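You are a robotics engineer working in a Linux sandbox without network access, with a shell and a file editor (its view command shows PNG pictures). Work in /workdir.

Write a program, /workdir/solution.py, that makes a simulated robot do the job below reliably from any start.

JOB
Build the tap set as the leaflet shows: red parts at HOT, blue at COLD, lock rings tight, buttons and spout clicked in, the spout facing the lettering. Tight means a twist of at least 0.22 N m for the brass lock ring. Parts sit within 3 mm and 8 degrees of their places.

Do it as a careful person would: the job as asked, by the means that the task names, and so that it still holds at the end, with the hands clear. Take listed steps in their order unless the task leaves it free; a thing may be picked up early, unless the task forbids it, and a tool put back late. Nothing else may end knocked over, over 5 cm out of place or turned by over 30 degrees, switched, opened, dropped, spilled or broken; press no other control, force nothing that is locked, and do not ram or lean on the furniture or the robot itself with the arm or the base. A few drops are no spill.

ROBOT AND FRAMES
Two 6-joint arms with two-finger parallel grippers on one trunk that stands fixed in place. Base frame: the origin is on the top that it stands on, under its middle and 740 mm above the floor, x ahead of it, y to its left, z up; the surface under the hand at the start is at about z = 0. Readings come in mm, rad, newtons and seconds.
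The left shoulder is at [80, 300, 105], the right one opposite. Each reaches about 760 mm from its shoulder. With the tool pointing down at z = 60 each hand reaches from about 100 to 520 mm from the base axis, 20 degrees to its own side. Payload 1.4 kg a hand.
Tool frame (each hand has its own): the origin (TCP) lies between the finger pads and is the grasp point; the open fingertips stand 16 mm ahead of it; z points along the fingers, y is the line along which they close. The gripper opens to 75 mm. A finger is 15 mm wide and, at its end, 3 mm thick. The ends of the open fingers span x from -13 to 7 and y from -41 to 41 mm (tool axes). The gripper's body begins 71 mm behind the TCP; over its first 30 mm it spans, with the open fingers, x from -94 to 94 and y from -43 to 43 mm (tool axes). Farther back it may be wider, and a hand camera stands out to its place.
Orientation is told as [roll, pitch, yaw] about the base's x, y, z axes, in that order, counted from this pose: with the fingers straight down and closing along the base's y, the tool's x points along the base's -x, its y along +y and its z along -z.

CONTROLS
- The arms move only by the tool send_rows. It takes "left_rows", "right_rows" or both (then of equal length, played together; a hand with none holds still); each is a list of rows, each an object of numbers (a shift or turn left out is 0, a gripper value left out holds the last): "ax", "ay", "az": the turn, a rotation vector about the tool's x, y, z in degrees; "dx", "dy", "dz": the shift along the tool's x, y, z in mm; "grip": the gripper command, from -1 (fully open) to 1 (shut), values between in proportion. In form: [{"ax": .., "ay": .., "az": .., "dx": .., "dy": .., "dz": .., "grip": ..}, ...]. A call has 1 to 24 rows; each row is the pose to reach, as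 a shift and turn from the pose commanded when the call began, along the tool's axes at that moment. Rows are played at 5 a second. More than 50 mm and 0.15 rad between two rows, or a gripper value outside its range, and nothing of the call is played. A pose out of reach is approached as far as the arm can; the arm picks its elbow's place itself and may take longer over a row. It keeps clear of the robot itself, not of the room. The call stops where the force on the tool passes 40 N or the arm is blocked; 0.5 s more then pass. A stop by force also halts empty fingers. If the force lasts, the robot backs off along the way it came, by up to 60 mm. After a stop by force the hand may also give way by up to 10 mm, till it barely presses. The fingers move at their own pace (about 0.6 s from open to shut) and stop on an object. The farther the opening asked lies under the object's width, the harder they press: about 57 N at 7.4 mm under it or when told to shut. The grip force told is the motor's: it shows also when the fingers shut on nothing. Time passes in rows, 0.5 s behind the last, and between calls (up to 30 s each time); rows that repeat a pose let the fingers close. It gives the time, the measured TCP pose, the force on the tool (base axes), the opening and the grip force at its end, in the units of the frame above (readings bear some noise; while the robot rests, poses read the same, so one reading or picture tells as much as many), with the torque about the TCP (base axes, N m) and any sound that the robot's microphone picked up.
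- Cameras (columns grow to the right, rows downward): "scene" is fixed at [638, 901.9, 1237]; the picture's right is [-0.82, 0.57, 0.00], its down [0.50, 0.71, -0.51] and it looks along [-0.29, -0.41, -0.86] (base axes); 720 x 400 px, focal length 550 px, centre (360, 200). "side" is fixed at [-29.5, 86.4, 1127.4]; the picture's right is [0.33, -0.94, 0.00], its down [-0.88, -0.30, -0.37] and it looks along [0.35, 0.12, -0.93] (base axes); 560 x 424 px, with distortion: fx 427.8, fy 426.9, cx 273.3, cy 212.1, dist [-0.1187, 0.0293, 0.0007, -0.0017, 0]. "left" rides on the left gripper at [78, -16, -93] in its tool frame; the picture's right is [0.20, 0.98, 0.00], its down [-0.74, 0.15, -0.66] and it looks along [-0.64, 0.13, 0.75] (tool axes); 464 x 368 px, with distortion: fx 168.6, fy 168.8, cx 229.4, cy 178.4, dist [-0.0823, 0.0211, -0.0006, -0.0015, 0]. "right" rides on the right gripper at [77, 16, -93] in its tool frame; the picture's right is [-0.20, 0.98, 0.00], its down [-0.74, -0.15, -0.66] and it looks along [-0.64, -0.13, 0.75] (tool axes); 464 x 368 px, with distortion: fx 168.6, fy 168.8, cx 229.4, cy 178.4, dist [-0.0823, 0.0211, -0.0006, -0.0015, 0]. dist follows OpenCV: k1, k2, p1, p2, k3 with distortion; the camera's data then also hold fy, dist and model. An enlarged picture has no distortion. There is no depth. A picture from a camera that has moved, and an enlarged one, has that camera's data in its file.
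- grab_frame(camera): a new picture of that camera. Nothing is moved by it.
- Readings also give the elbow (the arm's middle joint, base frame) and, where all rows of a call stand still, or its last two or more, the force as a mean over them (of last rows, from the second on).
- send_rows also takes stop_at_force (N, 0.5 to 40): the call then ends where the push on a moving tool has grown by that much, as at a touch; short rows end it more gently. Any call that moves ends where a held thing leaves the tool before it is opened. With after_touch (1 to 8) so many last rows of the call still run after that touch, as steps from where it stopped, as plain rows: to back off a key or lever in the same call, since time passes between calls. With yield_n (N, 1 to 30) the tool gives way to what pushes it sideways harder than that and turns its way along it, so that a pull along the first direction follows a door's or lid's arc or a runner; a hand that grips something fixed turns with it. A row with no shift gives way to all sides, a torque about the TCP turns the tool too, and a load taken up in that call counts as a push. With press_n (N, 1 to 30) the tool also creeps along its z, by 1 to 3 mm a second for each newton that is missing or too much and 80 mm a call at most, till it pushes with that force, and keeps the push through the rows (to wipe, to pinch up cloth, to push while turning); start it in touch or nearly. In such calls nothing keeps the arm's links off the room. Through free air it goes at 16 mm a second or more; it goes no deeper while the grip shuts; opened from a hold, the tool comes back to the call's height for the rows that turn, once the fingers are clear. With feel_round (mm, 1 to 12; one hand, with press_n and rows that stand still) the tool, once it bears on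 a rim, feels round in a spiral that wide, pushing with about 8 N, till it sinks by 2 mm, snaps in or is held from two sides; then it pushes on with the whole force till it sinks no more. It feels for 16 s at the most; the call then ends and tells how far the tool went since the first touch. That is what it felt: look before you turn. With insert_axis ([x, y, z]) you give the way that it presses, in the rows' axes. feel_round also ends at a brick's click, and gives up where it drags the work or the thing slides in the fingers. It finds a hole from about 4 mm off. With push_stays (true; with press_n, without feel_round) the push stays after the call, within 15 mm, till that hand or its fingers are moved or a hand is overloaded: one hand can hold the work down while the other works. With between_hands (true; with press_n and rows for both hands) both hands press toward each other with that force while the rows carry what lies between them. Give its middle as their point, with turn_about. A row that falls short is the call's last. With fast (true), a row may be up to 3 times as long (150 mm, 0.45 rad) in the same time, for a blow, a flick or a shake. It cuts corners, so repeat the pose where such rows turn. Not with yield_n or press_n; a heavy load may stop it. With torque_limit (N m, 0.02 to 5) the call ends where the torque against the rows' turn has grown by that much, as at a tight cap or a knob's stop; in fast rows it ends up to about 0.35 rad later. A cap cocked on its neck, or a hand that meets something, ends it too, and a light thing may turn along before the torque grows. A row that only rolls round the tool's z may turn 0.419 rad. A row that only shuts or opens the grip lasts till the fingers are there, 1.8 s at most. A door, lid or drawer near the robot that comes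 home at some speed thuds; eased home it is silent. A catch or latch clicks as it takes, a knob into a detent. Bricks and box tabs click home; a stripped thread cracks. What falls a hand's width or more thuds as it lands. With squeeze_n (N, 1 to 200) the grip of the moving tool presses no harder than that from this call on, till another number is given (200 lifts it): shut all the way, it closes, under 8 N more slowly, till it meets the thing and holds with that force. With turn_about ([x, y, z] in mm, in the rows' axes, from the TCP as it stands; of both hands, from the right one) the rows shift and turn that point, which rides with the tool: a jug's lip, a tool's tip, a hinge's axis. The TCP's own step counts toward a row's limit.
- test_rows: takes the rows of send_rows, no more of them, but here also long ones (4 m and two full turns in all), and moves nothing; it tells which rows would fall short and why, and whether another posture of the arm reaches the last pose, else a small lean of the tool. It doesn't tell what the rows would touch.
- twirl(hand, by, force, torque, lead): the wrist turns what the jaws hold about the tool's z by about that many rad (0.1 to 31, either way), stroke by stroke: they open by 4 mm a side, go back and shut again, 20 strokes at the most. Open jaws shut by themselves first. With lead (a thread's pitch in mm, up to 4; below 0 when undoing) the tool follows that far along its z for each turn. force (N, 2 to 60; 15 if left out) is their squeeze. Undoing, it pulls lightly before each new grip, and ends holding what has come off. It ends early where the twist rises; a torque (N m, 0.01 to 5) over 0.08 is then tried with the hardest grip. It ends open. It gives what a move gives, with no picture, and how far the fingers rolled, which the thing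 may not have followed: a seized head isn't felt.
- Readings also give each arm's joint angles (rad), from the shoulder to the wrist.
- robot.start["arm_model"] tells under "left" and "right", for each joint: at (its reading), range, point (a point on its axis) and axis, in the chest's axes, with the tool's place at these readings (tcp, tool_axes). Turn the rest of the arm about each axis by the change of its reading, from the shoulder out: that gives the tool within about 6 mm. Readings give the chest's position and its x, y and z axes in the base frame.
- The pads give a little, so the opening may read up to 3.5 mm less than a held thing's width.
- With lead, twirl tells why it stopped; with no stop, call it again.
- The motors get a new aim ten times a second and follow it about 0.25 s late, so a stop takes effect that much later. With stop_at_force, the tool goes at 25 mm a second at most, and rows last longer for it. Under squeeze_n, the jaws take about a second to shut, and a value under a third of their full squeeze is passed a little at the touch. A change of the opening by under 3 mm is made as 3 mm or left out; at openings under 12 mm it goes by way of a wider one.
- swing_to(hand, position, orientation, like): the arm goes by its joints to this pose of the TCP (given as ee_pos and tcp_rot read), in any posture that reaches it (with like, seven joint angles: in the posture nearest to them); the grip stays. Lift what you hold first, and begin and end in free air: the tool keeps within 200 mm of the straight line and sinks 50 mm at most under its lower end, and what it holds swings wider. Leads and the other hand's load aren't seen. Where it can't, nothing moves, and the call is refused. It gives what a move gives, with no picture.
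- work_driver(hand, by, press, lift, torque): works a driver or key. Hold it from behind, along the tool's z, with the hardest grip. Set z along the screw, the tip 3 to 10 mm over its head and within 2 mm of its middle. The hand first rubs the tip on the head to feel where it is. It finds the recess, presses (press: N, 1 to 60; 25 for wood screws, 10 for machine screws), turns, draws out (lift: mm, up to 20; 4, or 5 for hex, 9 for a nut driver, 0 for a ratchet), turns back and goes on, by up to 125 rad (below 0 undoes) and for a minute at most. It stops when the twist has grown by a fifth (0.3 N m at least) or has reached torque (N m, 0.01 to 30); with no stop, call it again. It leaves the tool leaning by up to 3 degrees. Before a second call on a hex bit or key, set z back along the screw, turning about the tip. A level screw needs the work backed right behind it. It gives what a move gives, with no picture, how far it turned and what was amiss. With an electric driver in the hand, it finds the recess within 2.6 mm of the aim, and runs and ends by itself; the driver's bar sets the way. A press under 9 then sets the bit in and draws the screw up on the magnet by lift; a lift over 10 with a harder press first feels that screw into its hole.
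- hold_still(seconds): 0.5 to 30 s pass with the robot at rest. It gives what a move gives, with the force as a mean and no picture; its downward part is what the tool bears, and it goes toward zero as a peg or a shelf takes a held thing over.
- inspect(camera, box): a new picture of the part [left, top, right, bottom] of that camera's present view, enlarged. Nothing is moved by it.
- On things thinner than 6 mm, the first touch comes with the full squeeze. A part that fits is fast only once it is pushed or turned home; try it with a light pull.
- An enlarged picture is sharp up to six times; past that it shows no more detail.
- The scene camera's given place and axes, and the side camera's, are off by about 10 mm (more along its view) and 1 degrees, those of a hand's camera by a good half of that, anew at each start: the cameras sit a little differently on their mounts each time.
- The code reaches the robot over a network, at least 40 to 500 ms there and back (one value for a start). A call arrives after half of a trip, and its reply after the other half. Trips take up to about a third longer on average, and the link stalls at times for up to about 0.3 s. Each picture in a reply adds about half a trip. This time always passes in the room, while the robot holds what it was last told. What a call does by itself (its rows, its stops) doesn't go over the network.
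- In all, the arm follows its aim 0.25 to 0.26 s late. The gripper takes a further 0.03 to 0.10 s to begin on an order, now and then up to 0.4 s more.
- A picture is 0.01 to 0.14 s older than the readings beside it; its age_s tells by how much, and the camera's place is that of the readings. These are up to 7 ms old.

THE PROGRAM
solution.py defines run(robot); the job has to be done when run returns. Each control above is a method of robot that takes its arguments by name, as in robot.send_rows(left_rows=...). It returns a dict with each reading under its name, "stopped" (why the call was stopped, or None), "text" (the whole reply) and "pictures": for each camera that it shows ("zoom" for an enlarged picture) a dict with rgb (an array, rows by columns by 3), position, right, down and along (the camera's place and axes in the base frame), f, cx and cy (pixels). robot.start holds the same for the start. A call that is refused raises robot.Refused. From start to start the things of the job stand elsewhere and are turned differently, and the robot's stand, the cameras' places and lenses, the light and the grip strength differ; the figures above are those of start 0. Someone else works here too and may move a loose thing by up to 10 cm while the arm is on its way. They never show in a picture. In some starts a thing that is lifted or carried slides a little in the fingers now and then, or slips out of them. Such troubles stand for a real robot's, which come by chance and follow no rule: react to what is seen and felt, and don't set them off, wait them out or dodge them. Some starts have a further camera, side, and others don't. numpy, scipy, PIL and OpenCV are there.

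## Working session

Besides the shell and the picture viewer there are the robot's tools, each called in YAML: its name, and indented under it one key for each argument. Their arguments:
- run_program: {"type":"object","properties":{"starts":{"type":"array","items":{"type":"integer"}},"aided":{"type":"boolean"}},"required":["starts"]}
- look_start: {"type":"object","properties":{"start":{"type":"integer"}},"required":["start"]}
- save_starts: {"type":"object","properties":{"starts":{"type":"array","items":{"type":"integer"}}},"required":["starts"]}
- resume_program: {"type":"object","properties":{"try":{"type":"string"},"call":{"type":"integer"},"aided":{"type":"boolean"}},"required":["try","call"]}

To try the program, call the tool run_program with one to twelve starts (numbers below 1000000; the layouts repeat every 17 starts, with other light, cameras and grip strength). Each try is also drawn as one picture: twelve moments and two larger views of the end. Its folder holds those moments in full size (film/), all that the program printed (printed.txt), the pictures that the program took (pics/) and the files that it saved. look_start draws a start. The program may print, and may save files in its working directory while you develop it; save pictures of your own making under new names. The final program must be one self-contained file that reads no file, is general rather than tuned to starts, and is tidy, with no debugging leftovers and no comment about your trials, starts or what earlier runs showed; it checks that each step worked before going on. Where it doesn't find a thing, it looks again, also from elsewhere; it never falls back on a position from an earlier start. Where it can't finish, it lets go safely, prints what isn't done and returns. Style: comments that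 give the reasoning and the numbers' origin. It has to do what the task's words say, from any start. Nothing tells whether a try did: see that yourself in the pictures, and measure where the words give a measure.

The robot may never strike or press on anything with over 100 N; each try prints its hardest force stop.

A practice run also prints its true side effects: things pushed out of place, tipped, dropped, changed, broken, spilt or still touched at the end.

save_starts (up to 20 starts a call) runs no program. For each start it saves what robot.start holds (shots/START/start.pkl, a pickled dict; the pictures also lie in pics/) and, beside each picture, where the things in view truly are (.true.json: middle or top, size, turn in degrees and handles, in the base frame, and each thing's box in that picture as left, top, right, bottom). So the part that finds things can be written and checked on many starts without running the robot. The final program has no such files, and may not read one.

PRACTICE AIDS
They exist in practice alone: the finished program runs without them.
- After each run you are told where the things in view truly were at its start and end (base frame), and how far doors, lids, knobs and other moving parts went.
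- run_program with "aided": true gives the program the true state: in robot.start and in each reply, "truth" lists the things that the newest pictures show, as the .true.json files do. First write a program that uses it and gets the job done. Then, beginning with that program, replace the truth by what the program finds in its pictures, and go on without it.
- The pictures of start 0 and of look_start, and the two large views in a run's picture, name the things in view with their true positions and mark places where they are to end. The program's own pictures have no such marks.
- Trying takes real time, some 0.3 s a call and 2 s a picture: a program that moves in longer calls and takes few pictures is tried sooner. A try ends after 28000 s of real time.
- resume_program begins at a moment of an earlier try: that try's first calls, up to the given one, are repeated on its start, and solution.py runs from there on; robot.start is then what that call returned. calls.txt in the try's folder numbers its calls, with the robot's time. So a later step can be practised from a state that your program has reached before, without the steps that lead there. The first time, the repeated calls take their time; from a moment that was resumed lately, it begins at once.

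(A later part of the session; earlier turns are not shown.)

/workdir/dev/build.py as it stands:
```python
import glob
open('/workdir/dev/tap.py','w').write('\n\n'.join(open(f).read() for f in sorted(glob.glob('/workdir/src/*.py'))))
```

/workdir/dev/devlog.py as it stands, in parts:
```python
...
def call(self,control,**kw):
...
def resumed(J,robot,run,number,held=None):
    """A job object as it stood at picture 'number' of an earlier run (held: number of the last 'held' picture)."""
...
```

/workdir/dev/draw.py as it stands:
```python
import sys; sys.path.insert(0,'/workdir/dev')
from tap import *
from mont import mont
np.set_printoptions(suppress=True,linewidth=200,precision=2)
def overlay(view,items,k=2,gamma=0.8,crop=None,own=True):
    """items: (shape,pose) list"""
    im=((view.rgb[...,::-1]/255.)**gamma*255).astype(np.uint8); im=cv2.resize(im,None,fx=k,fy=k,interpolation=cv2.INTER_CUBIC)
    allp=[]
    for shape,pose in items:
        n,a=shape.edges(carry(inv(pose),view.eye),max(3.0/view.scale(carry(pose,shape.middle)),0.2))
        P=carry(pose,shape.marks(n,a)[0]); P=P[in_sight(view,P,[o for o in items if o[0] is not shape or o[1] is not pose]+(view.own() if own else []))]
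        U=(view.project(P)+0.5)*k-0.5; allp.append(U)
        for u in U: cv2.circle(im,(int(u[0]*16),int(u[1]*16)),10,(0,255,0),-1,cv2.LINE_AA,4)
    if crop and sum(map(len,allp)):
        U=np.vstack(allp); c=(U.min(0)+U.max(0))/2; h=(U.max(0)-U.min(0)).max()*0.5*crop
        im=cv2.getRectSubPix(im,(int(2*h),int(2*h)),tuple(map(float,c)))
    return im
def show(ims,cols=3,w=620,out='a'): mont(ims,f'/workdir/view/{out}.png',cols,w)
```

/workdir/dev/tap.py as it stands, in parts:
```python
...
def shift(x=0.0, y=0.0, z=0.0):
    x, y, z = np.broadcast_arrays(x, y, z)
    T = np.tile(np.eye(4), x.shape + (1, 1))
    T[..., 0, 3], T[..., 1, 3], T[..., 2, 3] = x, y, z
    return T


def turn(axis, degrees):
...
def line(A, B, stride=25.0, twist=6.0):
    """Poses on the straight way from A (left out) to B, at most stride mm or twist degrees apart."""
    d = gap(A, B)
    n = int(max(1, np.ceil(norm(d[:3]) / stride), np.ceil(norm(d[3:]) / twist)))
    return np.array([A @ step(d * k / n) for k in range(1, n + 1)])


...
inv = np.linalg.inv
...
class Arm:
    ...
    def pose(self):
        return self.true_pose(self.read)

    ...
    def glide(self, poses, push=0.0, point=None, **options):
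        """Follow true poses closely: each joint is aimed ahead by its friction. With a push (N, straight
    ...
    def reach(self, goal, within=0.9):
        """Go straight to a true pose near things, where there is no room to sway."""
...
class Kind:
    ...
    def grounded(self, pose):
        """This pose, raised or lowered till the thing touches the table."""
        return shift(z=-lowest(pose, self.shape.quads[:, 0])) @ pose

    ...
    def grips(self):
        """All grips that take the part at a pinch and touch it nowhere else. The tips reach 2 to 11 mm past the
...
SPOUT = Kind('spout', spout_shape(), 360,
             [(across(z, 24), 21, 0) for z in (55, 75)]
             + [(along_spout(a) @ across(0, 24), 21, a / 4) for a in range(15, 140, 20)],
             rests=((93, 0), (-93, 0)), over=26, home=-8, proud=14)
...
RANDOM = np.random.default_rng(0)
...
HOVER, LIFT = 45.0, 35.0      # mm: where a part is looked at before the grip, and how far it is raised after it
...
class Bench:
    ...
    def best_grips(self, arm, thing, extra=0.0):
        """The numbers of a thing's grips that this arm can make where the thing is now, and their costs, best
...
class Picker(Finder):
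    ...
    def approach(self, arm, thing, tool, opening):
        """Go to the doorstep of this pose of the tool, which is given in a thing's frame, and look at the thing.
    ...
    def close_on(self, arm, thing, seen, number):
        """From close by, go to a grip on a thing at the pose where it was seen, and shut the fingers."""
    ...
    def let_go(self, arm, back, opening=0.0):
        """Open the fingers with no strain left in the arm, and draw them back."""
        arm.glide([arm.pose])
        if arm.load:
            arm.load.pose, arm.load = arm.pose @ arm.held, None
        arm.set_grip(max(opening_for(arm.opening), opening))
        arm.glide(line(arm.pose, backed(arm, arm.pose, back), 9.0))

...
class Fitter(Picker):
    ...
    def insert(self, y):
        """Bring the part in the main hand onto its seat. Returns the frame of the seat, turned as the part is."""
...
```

```bash
cd /workdir && cat src/h_find.py
```

```text
# ----------------------------------------------------------------------------------------------
# Finding things
# ----------------------------------------------------------------------------------------------

COUNTS = {BLOCK: 1, SPOUT: 1, RED_VALVE: 1, BLUE_VALVE: 1, RING: 2, BELL: 2, HANDLE: 2,
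          RED_BUTTON: 1, BLUE_BUTTON: 1, COLLAR: 1}


class Finder(Bench):
    """Takes the hands through free air and finds the things with their cameras."""

    def travel(self, arm, goal, *then):
        """Take the hand, with its load, to a pose; the other arm gets out of the way first. If more poses are to
        follow, it sets out only where the robot allows them. Returns whether it did."""
        self.park(self.other(arm))
        return self.route(arm, goal, *then)

    def park(self, arm):
        if norm(gap(arm.pose, self.parked(arm))[:3]) > 30:
            self.route(arm, self.parked(arm))

    def go_to_look(self, arm, goal):
        """Whether the hand has got to a pose for looking. There are always other such poses to try."""
        try:
            self.travel(arm, goal)
        except Trouble as trouble:
            self.log('NO LOOK', trouble)
            return False
        return True

    def route(self, arm, goal, *then):
        points = hand_cloud(round(arm.opening))[::3]
        if arm.load:
            points = np.vstack([points, carry(arm.held, cloud(arm.load.shape, arm.load.shape.radius / 4))])
        tallest = SPOUT if SPOUT in self.missing() else RED_VALVE
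        way = plan_route(arm, goal, self.heights(arm), points, tallest.shape.high[2])
        if then and not arm.allows([*way, *then]):
            return False
        arm.sag *= 0.5 ** (norm(gap(arm.pose, goal)[:3]) / 150)      # the sag differs from place to place
        arm.follow(way, 3)
        return True

    # -- the beginning

    def begin(self):
        """Raise the hands, find the deck and the leaflet, and calibrate both arms on the deck."""
        calibration = Calibration(self.arms)
        for arm in self.arms:
            arm.follow(line(arm.pose, shift(z=45) @ arm.pose @ turn('y', -10)), 0)
            for facing, lean in ((0, 30), (-20, 45), (-40, 20)):      # dark things behind the fingers can hide them
                arm.follow(arm.joint_way(arm.pose, arm.around(facing, 230, 230, lean)), 3)
                if calibration.see_fingers(arm):
                    break
            else:
                raise Trouble('the %s camera does not show its fingers' % arm.name)
        self.find_deck(calibration)
        self.choose(min(self.arms, key=lambda arm: norm(arm.base - calibration.deck[:3, 3])))
        main, helper = self.main, self.other(self.main)
        # These poses spread the joints over the range in which the work is done; the hand stays over the deck.
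        for x, y, z, lean, spin, aside in (
                (-70, 0, 170, 25, 0, 0), (-40, -80, 125, 15, 35, 0), (-50, 80, 125, 15, -35, 10),
                (-90, 0, 115, 0, 0, -12), (-20, 0, 150, 30, -30, -15), (-20, 60, 140, 25, 40, 15),
                (-60, -60, 110, 8, -20, 15), (-10, 0, 110, 15, 0, 0)):
            point = carry(calibration.deck, [x, y, z])
            self.see_deck(calibration, main, tool_at(point, heading(point - main.base) + spin, lean) @ turn('x', aside))
        self.see_leaflet()
        for arm in (main, helper):
            for _ in range(5):
                self.see_deck(calibration, arm, self.new_posture(calibration, arm))
        self.log('deck', self.deck[:3, 3], heading(self.deck[:3, 0]), *(arm.errors for arm in self.arms))

    def new_posture(self, calibration, arm):
        """A pose that shows the deck well, with the joints as unlike those of the earlier sightings as may be."""
        poses, seen = self.lookouts(arm, carry(self.deck, grid((45, 45), (130, 65), (0, 1)) + 3 * UP))
        reads = [read for owner, read, *_ in calibration.sightings if owner is arm]
        earlier = arm.joints(np.array([arm.first, *reads]))
        novelty = norm((arm.joints(poses)[:, None] - earlier) * [1.5, 1, 1, 1, 1, 0.4], axis=-1).min(axis=1)
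        return poses[np.argmax(novelty * np.minimum(seen.mean(axis=1), 0.6) ** 2)]

    def find_deck(self, calibration):
        places = (0, 230, 230, 30), (-25, 230, 230, 30), (0, 180, 180, 12), (-45, 200, 200, 20)
        for place, arm in itertools.product(places, self.arms):
            arm.follow(arm.joint_way(arm.pose, arm.around(*place)), 3)
            view = arm.look()
            # Before the calibration, the camera's place is known to some 10 mm and 3 degrees.
            fits = [Fit(DECK, guess, [view], [10, 10, 10, 3, 3, 3], (5, 4, 3, 2, 1, 0.5, 0.3))
                    for guess in deck_guesses(view)]
            fits = [fit for fit in fits if fit.quality > 0.6 and fit.pose[0, 0] > 0]      # lettering on the near side
            arm.follow(arm.joint_way(arm.pose, self.parked(arm)), 0)
            if fits:
                calibration.add(view, finest(fits))
                self.deck = calibration.deck
                return
        raise Trouble('the deck is not found')

    def see_deck(self, calibration, arm, pose):
        """Add a sighting of the deck from this pose, each half of it in a picture of its own."""
        if arm.room(pose) < 3 or not self.go_to_look(arm, pose):
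            return
        points, lens = cloud(DECK, 10.0), arm.lens()
        halves = [carry(self.deck, points[side * points[:, 1] > -10]) for side in (1, -1)]
        views = [arm.zoom(box_round(lens, half)) for half in halves if lens.inside(lens.project(half)).any()]
        if views:
            # An arm's first sighting may be off by 4 degrees of its wrist, so it begins with a search.
            guess = self.deck
            if not any(sighting[0] is arm for sighting in calibration.sightings):
                offsets = grid((48, 3), (48, 3), (0, 1)) @ views[0].pose[:3, :3].T
                scores = sum(edge_scores(DECK, guess, offsets, view, 4.0, view.own()) for view in views)
                guess = shift(*offsets[scores.argmax()]) @ guess
            fit = Fit(DECK, guess, views, [5, 5, 5, 2, 2, 2], (4, 2, 1, 0.5, 0.3, 0.2))
            self.note('deck', Thing(Kind('deck', DECK, 0), self.deck), views[0], fit)
            if fit.quality > GOOD_FIT:
                calibration.add(views[0], fit)
                self.deck = calibration.deck
                self.hot_side += sum(lettering(view, fit.pose) for view in views)

    def see_leaflet(self):
        arm, covers = self.main, []
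        for turned in (20, -20, 0, 40, -40):
            facing = heading(self.deck[:3, 3] - arm.base) * arm.side + turned
            arm.follow(arm.joint_way(arm.pose, arm.around(facing, 250, 220, 25)), 3)
            covers.append(self.cover(arm.look()))
            if len(covers) > 1:
                pose, lighter = find_leaflet(covers, self.deck)
                self.log('leaflet', pose[:3, 3], heading(pose[:3, 0]), lighter)
                if lighter > 0.15:
                    break
        self.things.append(Thing(LEAFLET, pose))

    # -- the search

    def cover(self, view, without=None):
        limbs = [limb for arm in self.arms for limb in arm.limbs(arm.pose)]
        return Cover(view, self.standing(without) + view.own()[:1] + limbs)

    def missing(self):
        return [kind for kind, count in COUNTS.items() if sum(thing.kind is kind for thing in self.things) < count]

    def search(self, looks, fallen=False, near=None):
        """Look round till nothing is missing, each time from where most is seen of what is least known. A thing
        that was lost is first looked for near its last place; if it has fallen, it may lie any way up, and also
        on the deck or the block."""
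        spots = grid((700, 30), (900, 30), (0, 1))
        spots = spots[self.within_reach(spots)]
        spots = np.vstack([spots + 8 * UP, spots + 120 * UP])
        wanted = (spots[:, 2] < 50) * (1.0 if near is None else 0.02 + closeness(spots, near, 90))
        for _ in range(looks):
            if not self.missing():
                break
            choices = [(arm, *self.lookouts(arm, spots)) for arm in self.arms]
            gains = [seen @ wanted * (1.0 if arm is self.main else 0.7) for arm, _, seen in choices]
            k = int(gains[1].max() > gains[0].max())
            arm, poses, seen = choices[k]
            if self.go_to_look(arm, poses[gains[k].argmax()]):
                wanted *= 1 - 0.8 * seen[gains[k].argmax()]
                for place in self.scan(arm, fallen):
                    wanted += 0.3 * closeness(spots, place, 45)
        self.lost = [thing for thing in self.lost if thing.kind in self.missing()]

    def lookouts(self, arm, spots):
        """Many safe poses for looking, and for each how well it shows each spot, from 0 to 1."""
        heights = self.heights(arm)
        # The helping arm is not swung outward, where the table ends. Unseen things may stand 140 mm high.
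        outward = 110 if arm is self.main else 5
        poses = arm.around(*RANDOM.uniform([-70, 130, 150, 5, -110], [outward, 420, 300, 45, 110], (1000, 5)).T)
        poses = poses[arm.room(poses) > 6]
        hands = carry(poses, hand_cloud(75)[::3])
        poses = poses[np.min(hands[..., 2] - np.maximum(heights.at(hands, 24) + 25, 155), axis=1) > 0]
        cameras = poses @ arm.mount
        x, y, z = np.moveaxis(carry(inv(cameras), spots), -1, 0)
        far = np.sqrt(x * x + y * y + z * z)
        # Only that half of the picture counts which is free of the fingers.
        seen = (np.abs(x) < 1.1 * z) & (y < -0.03 * z) & (y > -0.85 * z)
        seen = seen * np.clip((620 - far) / 250, 0, 1) * np.clip((cameras[:, 2, 3:] / far - 0.42) / 0.3, 0, 1)
        return poses, seen * heights.shows(cameras[:, :3, 3], spots)

    def scan(self, arm, fallen):
        """Look closely at all that is neither known nor bare in this arm's view. Returns the places of coloured
        patches that remain unexplained."""
        view, riddles = arm.look(), []
        self.note('scan', view, None, None)
        if BLOCK in self.missing():
            self.see_block(arm, view)
        for holder in [thing for thing in self.things if thing.kind is BLOCK and SPOUT in self.missing()]:
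            self.see_standing(arm, view, holder.pose)
        for level in (0.0, DECK_HEIGHT, BLOCK.shape.high[2]) if fallen else (0.0,):
            ground, bare = self.bare(view, level)
            odd = oddities(view, bare) * bare if bare.sum() > 100 else np.zeros(1)
            for _ in range(20):
                strength = cv2.GaussianBlur(odd, (0, 0), 3.0)
                if strength.max() < 0.2 or not self.missing():
                    break
                at = np.unravel_index(strength.argmax(), strength.shape)
                if self.identify(arm, view, unit(ground[at] - view.eye), level, fallen):
                    odd *= self.bare(view, level)[1]
                elif np.abs(tones(view)[at][0]) > 0.3:
                    riddles.append(ground[at])
                odd *= norm(ground - ground[at], axis=-1) > 28
        return riddles

    def bare(self, view, level):
        """Each pixel's place at this level, and whether nothing but a surface there is expected in it."""
        pixels = np.moveaxis(np.indices(view.size[::-1])[::-1], 0, -1).astype(float)
        ground = view.at_height(pixels, level)
        steep = norm(ground - view.eye, axis=-1) < 2.3 * (view.eye[2] - level)
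        steep &= pixels[..., 1] < view.centre[1] + 25
        flat = np.abs(Heights(self.standing()).at(ground, 2) - level) < 3
        return ground, steep & flat & self.within_reach(ground) & self.cover(view).shows(ground, pixels)

    def see_block(self, arm, wide):
        places, widths = blobs(wide, coloured(wide, WOOD) & self.bare(wide, 0.0)[1], 20.0)
        if len(widths) and widths.max() > 70:
            place = places[widths.argmax()]
            view = arm.zoom(box_round(wide, place + grid((115, 115), (115, 115), (0, 1)), 0))
            fit = find_resting(BLOCK, BLOCK.rests[0], view, unit(place - view.eye), 0.0, self.near(place), 42.0)
            self.accept(view, [(BLOCK, fit)], 0.0)

    def see_standing(self, arm, wide, holder):
        others = self.near(holder[:3, 3])
        fit = find_standing(holder, wide, others)
        self.log('standing', fit.quality)
        if fit.quality > 0.25 and wide.inside(wide.project(carry(fit.pose, SPOUT.shape.middle))):
            view = zoom_on(arm, SPOUT.shape, fit.pose, 20)
            self.accept(view, [(SPOUT, find_standing(holder, view, others))], HOLE_FLOOR)

    def see_lying(self, arm, wide, ray):
        if SPOUT not in self.missing():
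            return False
        heights = Heights(self.standing())
        poses, score = find_spout(self.cover(wide), heights, spouts_on(wide, ray))
        self.log('spout score', score)
        if score < 0.4 or not wide.inside(wide.project(carry(poses[0], SPOUT.shape.middle))):
            return False
        view = zoom_on(arm, SPOUT.shape, poses[0], 15)
        fit = refit_spout(self.cover(view), heights, poses[0], self.near(poses[0, :3, 3]))
        return self.accept(view, [(SPOUT, fit)], 0.0)

    def near(self, place, without=None):
        return [(shape, pose) for shape, pose in self.standing(without)
                if norm(carry(pose, shape.middle) - place) < shape.radius + 150]

    def identify(self, arm, wide, ray, level, fallen):
        """Find out which of the missing things lies on this ray, if any."""
        place = wide.on_ray(ray, level + 15)
        view, others = arm.zoom(box_round(wide, place + grid((45, 45), (45, 45), (30, 30)), 0)), self.near(place)
        self.note('seed', view, (ray, level, [k.name for k in self.missing()]), None)
        close = np.zeros(view.size[::-1], np.uint8)
        cv2.circle(close, view.project(place).astype(int), int(42 * view.scale(place)), 1, -1)
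        speck = 15 * view.scale(place) ** 2      # 15 square millimetres
        shown = {m for m in (RED, BLUE, BRASS, GOLD, CHROME) if np.sum(coloured(view, m) * close) > speck}
        kinds = [kind for kind in self.missing() if kind is not SPOUT and shown >= set(kind.shape.materials)]
        fits = [(kind, find_resting(kind, rest, view, ray, level, others))
                for kind in kinds for rest in kind.rests[:None if fallen else 1]]
        return self.accept(view, fits, level, fallen) or self.see_lying(arm, wide, ray)

    def accept(self, view, fits, level, fallen=False):
        """Add the best of these (kind, fit) to the known things, if both its edges and its colours are right.
        It has to fit better if much of it is hidden, or if it is large and lies free, as chance edges then do more."""
        for kind, fit in sorted(fits, key=lambda pair: -pair[1].quality):
            share, colours = appearance(view, kind.shape, fit.pose, self.near(fit.pose[:3, 3]) + view.own())
            self.note('try', Thing(kind, fit.pose), view, fit, colours, share)
            strict = share < 0.7 or (kind in (SPOUT, BLOCK) and not level)
            if fit.quality > GOOD_FIT + 0.13 * strict and colours > 0.3 and share > 0.4:
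                self.things.append(Thing(kind, kind.seen_resting(fit.pose, view.eye, level), fallen))
                self.log('FOUND', kind.name, self.things[-1].middle)
                return True
        return False

    def search_anew(self, thing):
        """Look for a part, any way up, round its last place. The block may have been moved together with a spout
        that stood in it."""
        gone = [thing] + [other for other in self.things if other.kind is BLOCK and thing.kind is SPOUT]
        self.things, self.busy = [other for other in self.things if other not in gone], None
        self.lost += gone
        self.search(8, True, thing.middle)

    def loose(self, kind, seat):
        """The part of this kind to be fitted next: the one nearest to its seat."""
        for looks, fallen in ((0, False), (8, False), (8, True)):
            self.search(looks, fallen)
            found = [thing for thing in self.things if thing.kind is kind and not thing.fitted]
            if found:
                return min(found, key=lambda thing: norm(thing.middle - seat[:3, 3]))
        raise Trouble('no loose %s is found' % kind.name)

    def note(self, *values): pass

    def log(self, *values): pass


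def closeness(spots, place, reach):
    return np.exp(-0.5 * (norm(spots[:, :2] - place[:2], axis=1) / reach) ** 2)


def oddities(view, bare):
    """From 0 to 1, how much each pixel differs from the bare surface round it. Chrome shows by its
    highlights only, and shadows, which are darker but keep their tint, do not count."""
    levels = tones(view) - np.median(tones(view)[bare], axis=0)
    levels[~bare] = 0
    around = cv2.medianBlur(np.clip(levels[..., 2] * 80 + 128, 0, 255).astype(np.uint8), 51) / 80 - 1.6
    odd = np.maximum(np.hypot(levels[..., 0], 1.5 * levels[..., 1]) - 0.15, levels[..., 2] - around - 0.12)
    return np.clip(odd / 0.2, 0, 1).astype(np.float32)
```

```bash
cd /workdir && python3 dev/build.py && cat > solution.py <<'EOF'
import sys; sys.path.insert(0,'/workdir/dev')
from devlog import *
class J(Dev,Fitter): pass
def state(j):
    r=j.link.call('grab_frame',camera='scene'); T={t['name']:t for t in r['truth']}
    b,s=T.get('valve block'),T.get('silver spout')
    return (b and 'B %s t%s'%(np.round(b['centre']).astype(int),b['tilt']))+(s and ' S z%.0f y%.0f t%s'%(s['centre'][2],s['yaw'],s['tilt']) or '') if b else 'noblock'
@guarded
def run(robot):
    j=resumed(J,robot,'057_start2021',151); arm=j.main
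    sp=[t for t in j.things if t.kind is SPOUT][0]
    for k,m in enumerate('BABBABBAB'):
        seen=None
        for _ in range(4):
            numbers,costs=j.best_grips(arm,sp); number=numbers[0 if k<2 else RANDOM.integers(150)]
            seen=j.approach(arm,sp,SPOUT.grips.before[number],37)
            if seen is not None: break
        j.close_on(arm,sp,seen,number); out=[m,str(SPOUT.grips.after[number,:3,3].round()),'y %s'%SPOUT.grips.after[number,:3,1].round(1),state(j)]
        if m!='A':
            pivot=arm.pose@arm.held@shift(z=10); arm.reach(pivot@turn('y',3.5)@inv(pivot)@arm.pose); out.append(state(j))
        start=arm.pose
        arm.glide(line(start,shift(z=13)@start,7.0))
        out.append('UP '+state(j)+' dz %.0f'%(arm.pose[2,3]-start[2,3]))
        arm.glide(line(arm.pose,shift(z=1)@start,4.0))
        j.let_go(arm,HOVER,55); sp.pose=shift(z=5)@SPOUT.grounded(sp.pose)
        print(' | '.join(out))
EOF
```

```text
(no output)
```

resume_program:
  try: "runs/057_start2021"
  call: 752
  aided: true

```text
start 2021: the program ran to its end; ended at 1307 s after 71 calls; force stops 0; side effects: none; picture: runs/061_start2021/film.png
truly, at the start (base frame, mm): red valve middle [218.0, 205.0, 38.0], turned 20.0 degrees; silver bell cover middle [217.0, -433.0, 19.0], turned 169.0 degrees; gold cross handle middle [87.0, -626.0, 11.0], turned -61.0 degrees; blue valve middle [9.0, -122.0, 38.0], turned 21.0 degrees; silver bell cover middle [244.0, -559.0, 19.0], turned 166.0 degrees; gold cross handle middle [322.0, -260.0, 11.0], turned -133.0 degrees; gold spout collar middle [378.0, 91.0, 7.0], turned 115.0 degrees; brass lock ring middle [-19.0, 207.0, 8.0], turned 46.0 degrees; red button middle [122.0, -127.0, 6.0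], turned 16.0 degrees; brass lock ring middle [162.0, 180.0, 8.0], turned 62.0 degrees; blue button middle [159.0, -238.0, 6.0], turned 140.0 degrees; silver spout middle [262.0, -9.0, 72.0], turned -2.0 degrees; tap set leaflet middle [518.0, -198.0, 133.0], turned -95.0 degrees; valve block middle [199.0, 33.0, 13.0], turned -92.0 degrees
truly, at the end (base frame, mm): silver bell cover middle [238.0, -100.0, 75.0], turned -100.0 degrees; gold cross handle middle [239.0, -300.0, 105.0], turned 0.0 degrees; silver bell cover middle [239.0, -301.0, 75.0], turned -141.0 degrees; gold cross handle middle [239.0, -100.0, 105.0], turned 90.0 degrees; gold spout collar middle [239.0, -200.0, 63.0], turned 97.0 degrees; red button middle [238.0, -100.0, 122.0], turned -8.0 degrees; blue button middle [239.0, -300.0, 122.0], turned 138.0 degrees; silver spout middle [299.0, 8.0, 70.0], turned 55.0 degrees; valve block middle [200.0, 33.0, 13.0], turned -91.0 degrees; tap set leaflet middle [518.0, -198.0, 133.0], turned -95.0 degrees
B | [ 0.  0. 78.] | y [0. 1. 0.] | B [200  33  13] t0 S z71 y55 t4 | B [200  33  13] t0 S z72 y55 t1 | UP B [200  33  13] t0 S z82 y55 t1 dz 10
A | [ 0.  0. 78.] | y [0. 1. 0.] | B [200  33  13] t0 S z71 y55 t4 | UP B [199  31  20] t1 S z78 y55 t4 dz 7
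CRASH
```

```bash
cd /workdir && tail -22 runs/061_start2021/log.txt | cut -c1-200
```

```text
1276 spare 84.39
1280 #5 seen spout 0.59 [ 9.41 -9.11 -4.11 -5.5  -5.99  0.35]
1280 grip right spout [302.03   7.53  69.11] lean 12.52 opening 37
1282 spare 133.59
1285 #6 seen spout 0.58 [ 12.42   1.84 -11.86   2.52  -8.57   0.1 ]
1285 grip right spout [300.02  11.73  63.34] lean 3.68 opening 37
1287 spare 192.68
1296 #7 seen spout 0.47 [-6.58  6.01  0.94  0.71 -5.78 -2.16]
1296 grip right spout [306.25  -0.53  58.77] lean 2.58 opening 37
1298 spare 153.10
1306 #8 seen spout 0.48 [ -8.95  -1.02 -16.71   2.62  13.5   -1.14]
Traceback (most recent call last):
  File "/workdir/dev/devlog.py", line 53, in g
    try: f(robot)
         ~^^^^^^^
  File "solution.py", line 18, in run
    j.close_on(arm,sp,seen,number); out=[m,str(SPOUT.grips.after[number,:3,3].round()),'y %s'%SPOUT.grips.after[number,:3,1].round(1),state(j)]
    ~~~~~~~~~~^^^^^^^^^^^^^^^^^^^^
  File "/workdir/dev/tap.py", line 2117, in close_on
    self.go_in(arm, seen @ before)
                    ~~~~~^~~~~~~~
ValueError: matmul: Input operand 0 does not have enough dimensions (has 0, gufunc core with signature (n?,k),(k,m?)->(n?,m?) requires 1)
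```

```bash
cd /workdir && grep seen runs/061_start2021/log.txt; cat dev/mont.py | head -20; cat src/f_search.py; sed -n 1,186p src/c_fit.py
```

```text
1229 #1 seen spout 0.60 [-13.55  -7.71  -9.05  -3.28   7.43  -2.44]
1234 #2 seen spout 0.53 [13.06  6.32 -7.22  1.96 -3.73  4.04]
1255 #3 seen spout 0.57 [-10.46   1.32 -15.8    1.4    0.46  -3.18]
1259 #4 seen spout 0.59 [ -1.52   1.25 -14.98   0.48   0.26   0.06]
1280 #5 seen spout 0.59 [ 9.41 -9.11 -4.11 -5.5  -5.99  0.35]
1285 #6 seen spout 0.58 [ 12.42   1.84 -11.86   2.52  -8.57   0.1 ]
1296 #7 seen spout 0.47 [-6.58  6.01  0.94  0.71 -5.78 -2.16]
1306 #8 seen spout 0.48 [ -8.95  -1.02 -16.71   2.62  13.5   -1.14]
    j.close_on(arm,sp,seen,number); out=[m,str(SPOUT.grips.after[number,:3,3].round()),'y %s'%SPOUT.grips.after[number,:3,1].round(1),state(j)]
    self.go_in(arm, seen @ before)
import sys,cv2,numpy as np,os
def mont(files,out,cols=3,w=464,flip=False,label=True):
    ims=[]
    for f in files:
        im=cv2.imread(f) if isinstance(f,str) else f
        if flip: im=im[::-1,::-1].copy()
        im=cv2.resize(im,(w,int(im.shape[0]*w/im.shape[1])),interpolation=cv2.INTER_AREA if im.shape[1]>w else cv2.INTER_CUBIC)
        if label and isinstance(f,str): cv2.putText(im,os.path.basename(f)[:-4],(3,12),0,0.42,(0,255,255),1)
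        ims.append(im)
    H=max(i.shape[0] for i in ims)
    ims=[np.pad(i,((0,H-i.shape[0]),(0,0),(0,0))) for i in ims]
    while len(ims)%cols: ims.append(ims[0]*0)
    cv2.imwrite(out,np.vstack([np.hstack(ims[i:i+cols]) for i in range(0,len(ims),cols)]))
if __name__=='__main__':
    a=sys.argv[1:]; flip=a[0]=='-f'
    if flip: a=a[1:]
    mont(a[2:],'/workdir/view/a.png',int(a[0]),int(a[1]),flip)
# ----------------------------------------------------------------------------------------------
# Telling things in pictures
# ----------------------------------------------------------------------------------------------

def climb(score, poses, about, spread):
    """The best poses, best first, that random steps lead to from these. The steps turn about a point of the
    shape and shrink from the given spread; score(poses, size) is told their size, from 1 down."""
    scores = score(poses, 1.0)
    for kept, size in ((400, 1.0), (300, 0.8), (150, 0.6), (80, 0.45), (40, 0.3), (20, 0.2), (10, 0.12)):
        steps = RANDOM.normal(size=(kept, 6000 // kept, 6)) * spread * size
        steps[:, 0] = 0
        tried = poses[np.argsort(-scores)[:kept], None] @ shift(*about) @ step(steps) @ shift(*-np.array(about))
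        scores = score(tried.reshape(-1, 4, 4), size).reshape(kept, -1)
        poses, scores = tried[np.arange(kept), scores.argmax(axis=1)], scores.max(axis=1)
    return poses[np.argsort(-scores)]


def deck_guesses(view):
    """Poses of the deck for any three brass patches that stand evenly in a row."""
    places, widths = blobs(view, coloured(view, BRASS) & (tones(view)[..., 0] > 0.6), DECK_HEIGHT + 7)
    places = places[(widths > 16) & (widths < 42) & (norm(places - view.eye, axis=1) < 600)]
    for (a, b), c, half in itertools.product(itertools.combinations(places, 2), places, (90, 270)):
        if abs(norm(a - b) - 2 * SEAT_PITCH) < 40 and norm(c - (a + b) / 2) < 12:
            yield shift(*((a + b + c) / 3 - 7 * UP)) @ turn('z', heading(b - a) + half)


def lettering(view, deck):
    """Above 0 if the lettering in front of the outer seats is red toward the deck's +y and blue toward its -y."""
    marks, total = grid((8, 1), (12, 1), (0, 1)) + [-44, 0, 0], 0
    for side in (1, -1):
        pixels = view.project(carry(deck @ shift(y=side * SEAT_PITCH), marks))
        red, blue = (np.sum(look_up(view, coloured(view, ink), pixels) * view.inside(pixels)) for ink in (RED, BLUE))
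        total += side * (red - blue)
    return total


def find_leaflet(covers, deck):
    """The leaflet stands behind the deck and is much lighter than the table: its pose and that contrast,
    from pairs of points just inside and outside its foot and the lower parts of its sides."""
    x, slope = np.linspace(-195, 195, 14), np.array([0, 0.575, 0.818])
    pairs = [((u, -96.5, 0) + 9 * slope, (u, -106, 0)) for u in x]
    pairs += [((side * 201, -96.5, 0) + up * slope, (side * 219, -96.5, 0) + up * slope)
              for side in (-1, 1) for up in (15, 30, 45, 60, 75, 90)]

    def score(poses, _):
        points, total = carry(poses, np.reshape(pairs, (-1, 3))), 0
        for cover in covers:
            pixels = cover.view.project(points)
            light, seen = look_up(cover.view, tones(cover.view)[..., 2], pixels), cover.shows(points, pixels)
            total += np.mean(np.clip(light[:, ::2] - light[:, 1::2], -0.3, 0.3) * seen[:, ::2] * seen[:, 1::2], axis=1)
        return total / len(covers)

    x, y, yaw = RANDOM.uniform([140, -450, -130], [480, 450, -50], (30000, 3)).T
    best = climb(score, shift(deck[0, 3] + x, deck[1, 3] + y) @ turn('z', yaw), (0, -96.5, 0), [25, 5, 0, 0, 0, 2.5])[0]
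    return best, score(best[None], 0)[0]


# Frames along the spout, from its spigot to its nozzle.
TUBE = np.concatenate([shift(z=[5, 14, 34, 47, 60, 73]), along_spout(np.arange(5, 145, 19)),
                       along_spout(SPOUT_ARC) @ shift(z=[4, 10])])
TUBE_RADII = np.r_[8.9, 8.9, [10.5] * 12, 12, 12]


def spouts_on(view, ray, count=50000):
    """Poses of the spout with some part of its tube on this ray, lying flat or leaning on something."""
    yaws, rolls = RANDOM.uniform(0, 360, (2, count))
    rolls = np.where(np.arange(count) % 3, rolls, rolls // 180 * 180 + RANDOM.normal(0, 8, count))
    poses = turn('z', yaws) @ turn('x', RANDOM.normal(90, 14, count)) @ turn('z', rolls)
    points = carry(poses, TUBE[:, :3, 3])
    anchors = points[np.arange(count), RANDOM.integers(len(TUBE), size=count)]
    heights = anchors[:, 2] - points[..., 2].min(axis=1) + 9 + RANDOM.exponential(4, count)
    return shift(*(view.on_ray(ray, heights) - anchors).T) @ poses


def find_standing(holder, view, others):
    """The best fit of the spout standing in one of the block's three holes, where it leans a little to its nozzle."""
    holes = holder @ shift(y=[-68, 0, 68], z=HOLE_FLOOR)
    guesses = (holes[:, None] @ turn('z', np.arange(0, 360, 5)) @ turn('y', -2)).reshape(-1, 4, 4)
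    offsets = grid((10, 2), (10, 2), (8, 8))
    return best_fit(SPOUT.shape, guesses, offsets, view, [3, 3, 3, 3, 3, 5], 1.5, others, tries=4)


def find_spout(cover, heights, poses, spread=1.0):
    """The best poses of the spout near these, and the score of the first: edges along both sides of its
    tube, gold at both its ends, and none of it inside the table or another thing."""
    view = cover.view
    gold = coloured(view, GOLD).astype(np.float32)

    def score(poses, size):
        points = carry(poses, TUBE[:, :3, 3])
        scale = view.scale(np.median(points[:, 8], axis=0))
        sight = unit(points - view.eye)
        aside = np.cross(TUBE[:, :3, 2] @ np.swapaxes(poses[:, :3, :3], 1, 2), sight)
        one, other = (view.project(points + side * TUBE_RADII[:, None] * unit(aside)) for side in (1, -1))
        sectors, middles = np.round(heading(one - other) / 22.5).astype(int) % 8, (one + other) / 2
        maps, seen = edge_maps(view, int(min(3.5 * size * scale + 0.5, 12))), cover.shows(points, middles)
        a, b = look_up(view, maps, one, sectors), look_up(view, maps, other, sectors)
        colour = np.where(seen, look_up(view, cv2.GaussianBlur(gold, (0, 0), (2 + 3 * size) * scale), middles), 0.25)
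        # Seen end-on, or with one leg behind the other, several places on the tube would claim the same pixels.
        edges = np.mean(np.where(seen, (a + b + np.minimum(a, b)) / 3, 0.15) * norm(aside, axis=-1), axis=1)
        apart = np.clip(np.abs(np.sum(poses[:, :3, 1] * sight[:, 8], axis=1)) / 0.3, 0.5, 1)
        floors = heights.at(points, 0) * (np.arange(len(TUBE)) > 1)      # the spigot may stand in a hole
        free = points[..., 2] - floors - TUBE_RADII
        misplaced = 0.08 * np.clip(-free - 5, 0, 15).mean(axis=1) + 0.01 * np.maximum(free.min(axis=1) - 8, 0)
        ends, middle = colour[:, [0, 1, -2, -1]].mean(axis=1), colour[:, 3:-3].mean(axis=1)
        return apart * (edges + 0.3 * ends) - 0.1 * middle - misplaced

    poses = climb(score, poses, SPOUT.shape.middle, spread * np.array([4, 6, 4, 6, 4, 6]))
    return poses, score(poses[:1], 0.12)[0]


def refit_spout(cover, heights, guess, others):
    """The best fit of the spout within some 10 mm and 10 degrees of a guess."""
    about = shift(*SPOUT.shape.middle)
    poses = find_spout(cover, heights, guess @ about @ step(RANDOM.normal(size=(8000, 6)) * 5) @ inv(about), 0.6)[0]
    return finest(Fit(SPOUT.shape, pose, [cover.view], [4] * 6, (2, 1.2, 0.7, 0.4), others) for pose in poses[:3])


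def find_resting(kind, rest, view, ray, level, others, span=21.0):
    """The best fit of a thing that rests in this way on a surface, with its middle near this ray."""
    place = view.on_ray(ray, level + carry(rest, kind.shape.middle)[2])
    period = kind.period if abs(rest[2, 2]) > 0.99 else 360
    guesses = shift(*place[:2], level) @ turn('z', np.arange(0, period or 1, 6 if kind is BLOCK else 10)) @ rest
    stride = span / 14
    offsets = grid((span, stride), (span, stride), (0, 1))
    # The block is held level firmly, since its long edges would outvote a weaker hold.
    tilt = 0.08 if kind is BLOCK else 1.0 if rest[2, 2] > 0.99 else 4.0
    return best_fit(kind.shape, guesses, offsets, view, [3, 3, 3, tilt, tilt, 5], 0.8 * stride, others)
# ----------------------------------------------------------------------------------------------
# Fitting a shape to the edges in pictures
# ----------------------------------------------------------------------------------------------

GOOD_FIT = 0.42      # the share of a shape's edges that a right fit finds is 0.5 to 0.8, a wrong one mostly under 0.35
RANDOM = np.random.default_rng(0)


def slopes(view):
    """The picture's change along its columns and rows, in lightness and two colour channels."""
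    if not hasattr(view, 'slopes'):
        lab = cv2.cvtColor(view.rgb.astype(np.float32) / 255, cv2.COLOR_RGB2Lab)
        lab = cv2.GaussianBlur(lab, (0, 0), 0.9)
        view.slopes = [cv2.Sobel(lab, cv2.CV_32F, dx, 1 - dx, ksize=3) / 8 for dx in (1, 0)]
        view.grain = np.median(norm(view.slopes[0][::3, ::3], axis=-1))
    return view.slopes


def sample(image, pixels):
    flat = pixels.reshape(-1, 1, 2).astype(np.float32)
    parts = [cv2.remap(image, flat[k:k + 30000], None, cv2.INTER_LINEAR) for k in range(0, len(flat), 30000)]
    return np.concatenate(parts).reshape(pixels.shape[:-1] + image.shape[2:])


def look_up(view, image, pixels, *layer):
    column, row = np.moveaxis(np.clip(np.round(pixels), 0, view.size - 1).astype(int), -1, 0)
    return image[(*layer, row, column)]


def contrast(view, pixels, normals):
    """From 0 to 1, how clearly an edge with this normal runs through these pixels (None: through each); and the
    picture's slope over that edge."""
    gx, gy = (g if pixels is None else sample(g, pixels) for g in slopes(view))
    nx, ny = normals[..., :1], normals[..., 1:]
    over, along = (np.sqrt(np.einsum('...i,...i', g, g)) for g in (gx * nx + gy * ny, gy * nx - gx * ny))
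    clear = np.maximum(over - along - 1.5 * view.grain, 0)
    return clear / (clear + 2.0), over      # 2 Lab units a pixel: a weak but plain edge


def in_sight(view, points, others):
    """Which points lie in the picture and behind none of the others, given as (shape, pose)."""
    seen = view.inside(view.project(points))
    for shape, pose in others:
        back = inv(pose)
        seen[seen] = ~shape.hides(carry(back, view.eye), carry(back, points[seen]))
    return seen


def edge_normals(view, points, tangents):
    pixels = view.project(points)
    t = unit(view.project(points + 0.1 * tangents) - pixels)
    return pixels, np.stack([-t[..., 1], t[..., 0]], axis=-1)


class Marks:
    """A shape's edges as one view should show them, and the picture's edges near each of them."""

    def __init__(self, shape, pose, view, reach, others=()):
        self.view = view
        spacing = max(2.5 / view.scale(carry(pose, shape.middle)), shape.radius / 45)
        numbers, along = shape.edges(carry(inv(pose), view.eye), spacing)
        seen = in_sight(view, carry(pose, shape.marks(numbers, along)[0]), others)
        self.numbers, self.along, self.spacing = numbers[seen], along[seen], spacing
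        self.points, tangents = shape.marks(self.numbers, self.along)
        world = carry(pose, self.points)
        self.pixels, self.normals = edge_normals(view, world, tangents @ pose[:3, :3].T)
        self.scale = view.focal[0] / ((world - view.eye) @ view.pose[:3, 2])      # pixels a millimetre
        self.spread = np.hypot(reach * self.scale, 0.6)[:, None]
        self.offsets = self.strength = np.zeros((0, 1))
        if seen.any():
            span = min(3 * self.spread.max(), 40.0)
            steps = np.arange(-span, span, 0.7)
            normals = self.normals[:, None]
            clear, slope = contrast(view, self.pixels[:, None] + steps[:, None] * normals, normals)
            a, b, c = slope[:, :-2], slope[:, 1:-1], slope[:, 2:]
            self.offsets = steps[1:-1] + 0.7 * np.clip((a - c) / np.minimum(2 * (a - 2 * b + c), -1e-6), -0.5, 0.5)
            self.strength = np.where((b > a) & (b >= c), clear[:, 1:-1], 0)

    def moves(self, pose, points=None):
        """How far each mark crosses its edge, in pixels, when the shape takes this pose."""
        world = carry(pose, self.points if points is None else points)
        return np.sum((self.view.project(world) - self.pixels) * self.normals, axis=-1)

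    def match(self, moves):
        """For each mark the mean offset of the edges near it, and from 0 to 1 how sure that match is."""
        weights = self.strength * np.exp(-0.5 * ((self.offsets - moves[:, None]) / self.spread) ** 2)
        total = weights.sum(axis=1)
        return (weights * self.offsets).sum(axis=1) / (total + 1e-9), total / (total + 0.15)

    @property
    def weights(self):
        # Marks within some 3 mm share their errors: 0.1 mm of the shape and 0.4 pixels of the picture.
        return min(self.spacing / 3, 1) / ((0.1 * self.scale) ** 2 + 0.4 ** 2)


class Fit:
    """The pose in which a shape's edges lie on those of the pictures, near a guess.

    slack gives the guess's errors (3 mm and 3 degrees along the shape's own axes, or a 6 x 6 matrix of
    their inverse covariance); reaches the distances in mm over which edges are matched, pass by pass.
    """

    def __init__(self, shape, guess, views, slack, reaches=(1.5, 0.8, 0.4, 0.2), others=(), past_hand=True):
        prior = np.diag(1 / np.square(slack)) if np.ndim(slack) == 1 else slack
        nudges = np.array([step(v) for v in 0.05 * np.eye(6)])
        self.pose = guess
        for reach in reaches:
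            self.marks = [Marks(shape, self.pose, view, reach, [*others, *view.own() * past_hand]) for view in views]
            jacobians = [m.moves(self.pose @ nudges).T / 0.05 for m in self.marks]
            x, back = np.zeros(6), gap(self.pose, guess)
            for _ in range(6):
                self.information, pull, hits = np.zeros((6, 6)), prior @ back, []
                for m, J in zip(self.marks, jacobians):
                    offsets, sure = m.match(J @ x)
                    weighted = J.T * sure * m.weights
                    self.information += weighted @ J
                    pull += weighted @ offsets
                    hits.append(sure)
                x = np.linalg.solve(self.information + prior, pull)
            self.pose = self.pose @ step(x)
        hits = np.concatenate(hits)
        self.quality = hits.sum() / (len(hits) + 5)


def finest(fits):
    return max(fits, key=lambda fit: fit.quality)


def edge_scores(shape, pose, offsets, view, tolerance, others=()):
    """For each shift of the pose (mm, base axes): the mean contrast within a tolerance (mm) of its edges."""
    scale = view.scale(carry(pose, shape.middle))
    points, tangents = shape.marks(*shape.edges(carry(inv(pose), view.eye), max(3 / scale, shape.radius / 20)))
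    seen = in_sight(view, carry(pose, points), others)
    points = carry(pose, points[seen])
    normals = edge_normals(view, points, tangents[seen] @ pose[:3, :3].T)[1]
    sectors = np.round(heading(normals) / 22.5).astype(int) % 8
    pixels = view.project(points + offsets[:, None])
    values = look_up(view, edge_maps(view, int(min(tolerance * scale, 12))), pixels, sectors) * view.inside(pixels)
    return values.sum(axis=1) / (len(points) + 5)


def best_fit(shape, guesses, offsets, view, slack, tolerance=0.8, others=(), tries=2):
    """The best of the fits that begin where the guesses, shifted by the offsets, meet the most edges."""
    found = []
    for guess in guesses:
        scores = edge_scores(shape, guess, offsets, view, tolerance, [*others, *view.own()])
        found.append((scores.max(), shift(*offsets[scores.argmax()]) @ guess))
    reaches = tolerance * np.array([1.6, 1.0, 0.6])
    starts = sorted(found, key=lambda pair: -pair[0])[:tries]
    return finest(Fit(shape, pose, [view], slack, (*reaches, 0.3, 0.2), others) for _, pose in starts)


def likeliest_fit(shape, guess, about, spread, view, others=()):
    """The best fit near a guess that may be off by a step of about this spread at the frame 'about'. Fits are
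    begun at random, farther out if none is good; a pose that is less likely has to fit better."""
    to_shape = lever(inv(about) @ guess)
    slack, fits = inv(to_shape @ np.diag(spread) ** 2 @ to_shape.T), []
    reaches = shape.radius ** 0.5 * np.array([0.35, 0.2, 0.1, 0.05])

    def merit(fit):
        return fit.quality - 0.035 * norm(gap(about, fit.pose @ inv(guess) @ about) / spread)

    for width in (1.0, 2.0, 3.5):
        for size in np.linspace(0, width, int(20 + shape.radius)):
            start = about @ step(RANDOM.normal(size=6) * spread * size) @ inv(about) @ guess
            fits.append(Fit(shape, start, [view], slack, reaches, others))
        if max(fits, key=merit).quality > GOOD_FIT + 0.13:
            break
    return Fit(shape, max(fits, key=merit).pose, [view], slack, (0.5, 0.3, 0.2), others)


def edge_maps(view, radius):
    """For eight directions of an edge, the best contrast within this many pixels."""
    maps = view.__dict__.setdefault('edge_maps', {})
    if 0 not in maps:
        normals = turn('z', np.arange(8) * 22.5)[:, :2, 0].astype(np.float32)
        maps[0] = np.array([contrast(view, None, normal)[0] for normal in normals])
    if radius not in maps:
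        disc = cv2.getStructuringElement(cv2.MORPH_ELLIPSE, (2 * radius + 1,) * 2)
        maps[radius] = np.array([cv2.dilate(m, disc) for m in maps[0]])
    return maps[radius]


def grid(*spans):
    """All combinations of the values from -extent to extent, for each (extent, spacing)."""
    return np.array(list(itertools.product(*(np.arange(-(e // s), e // s + 1) * s for e, s in spans))), float)
```

```bash
cd /workdir && python3 dev/mont.py 4 380 runs/061_start2021/00?_seen.jpg
```

```text
(no output)
```

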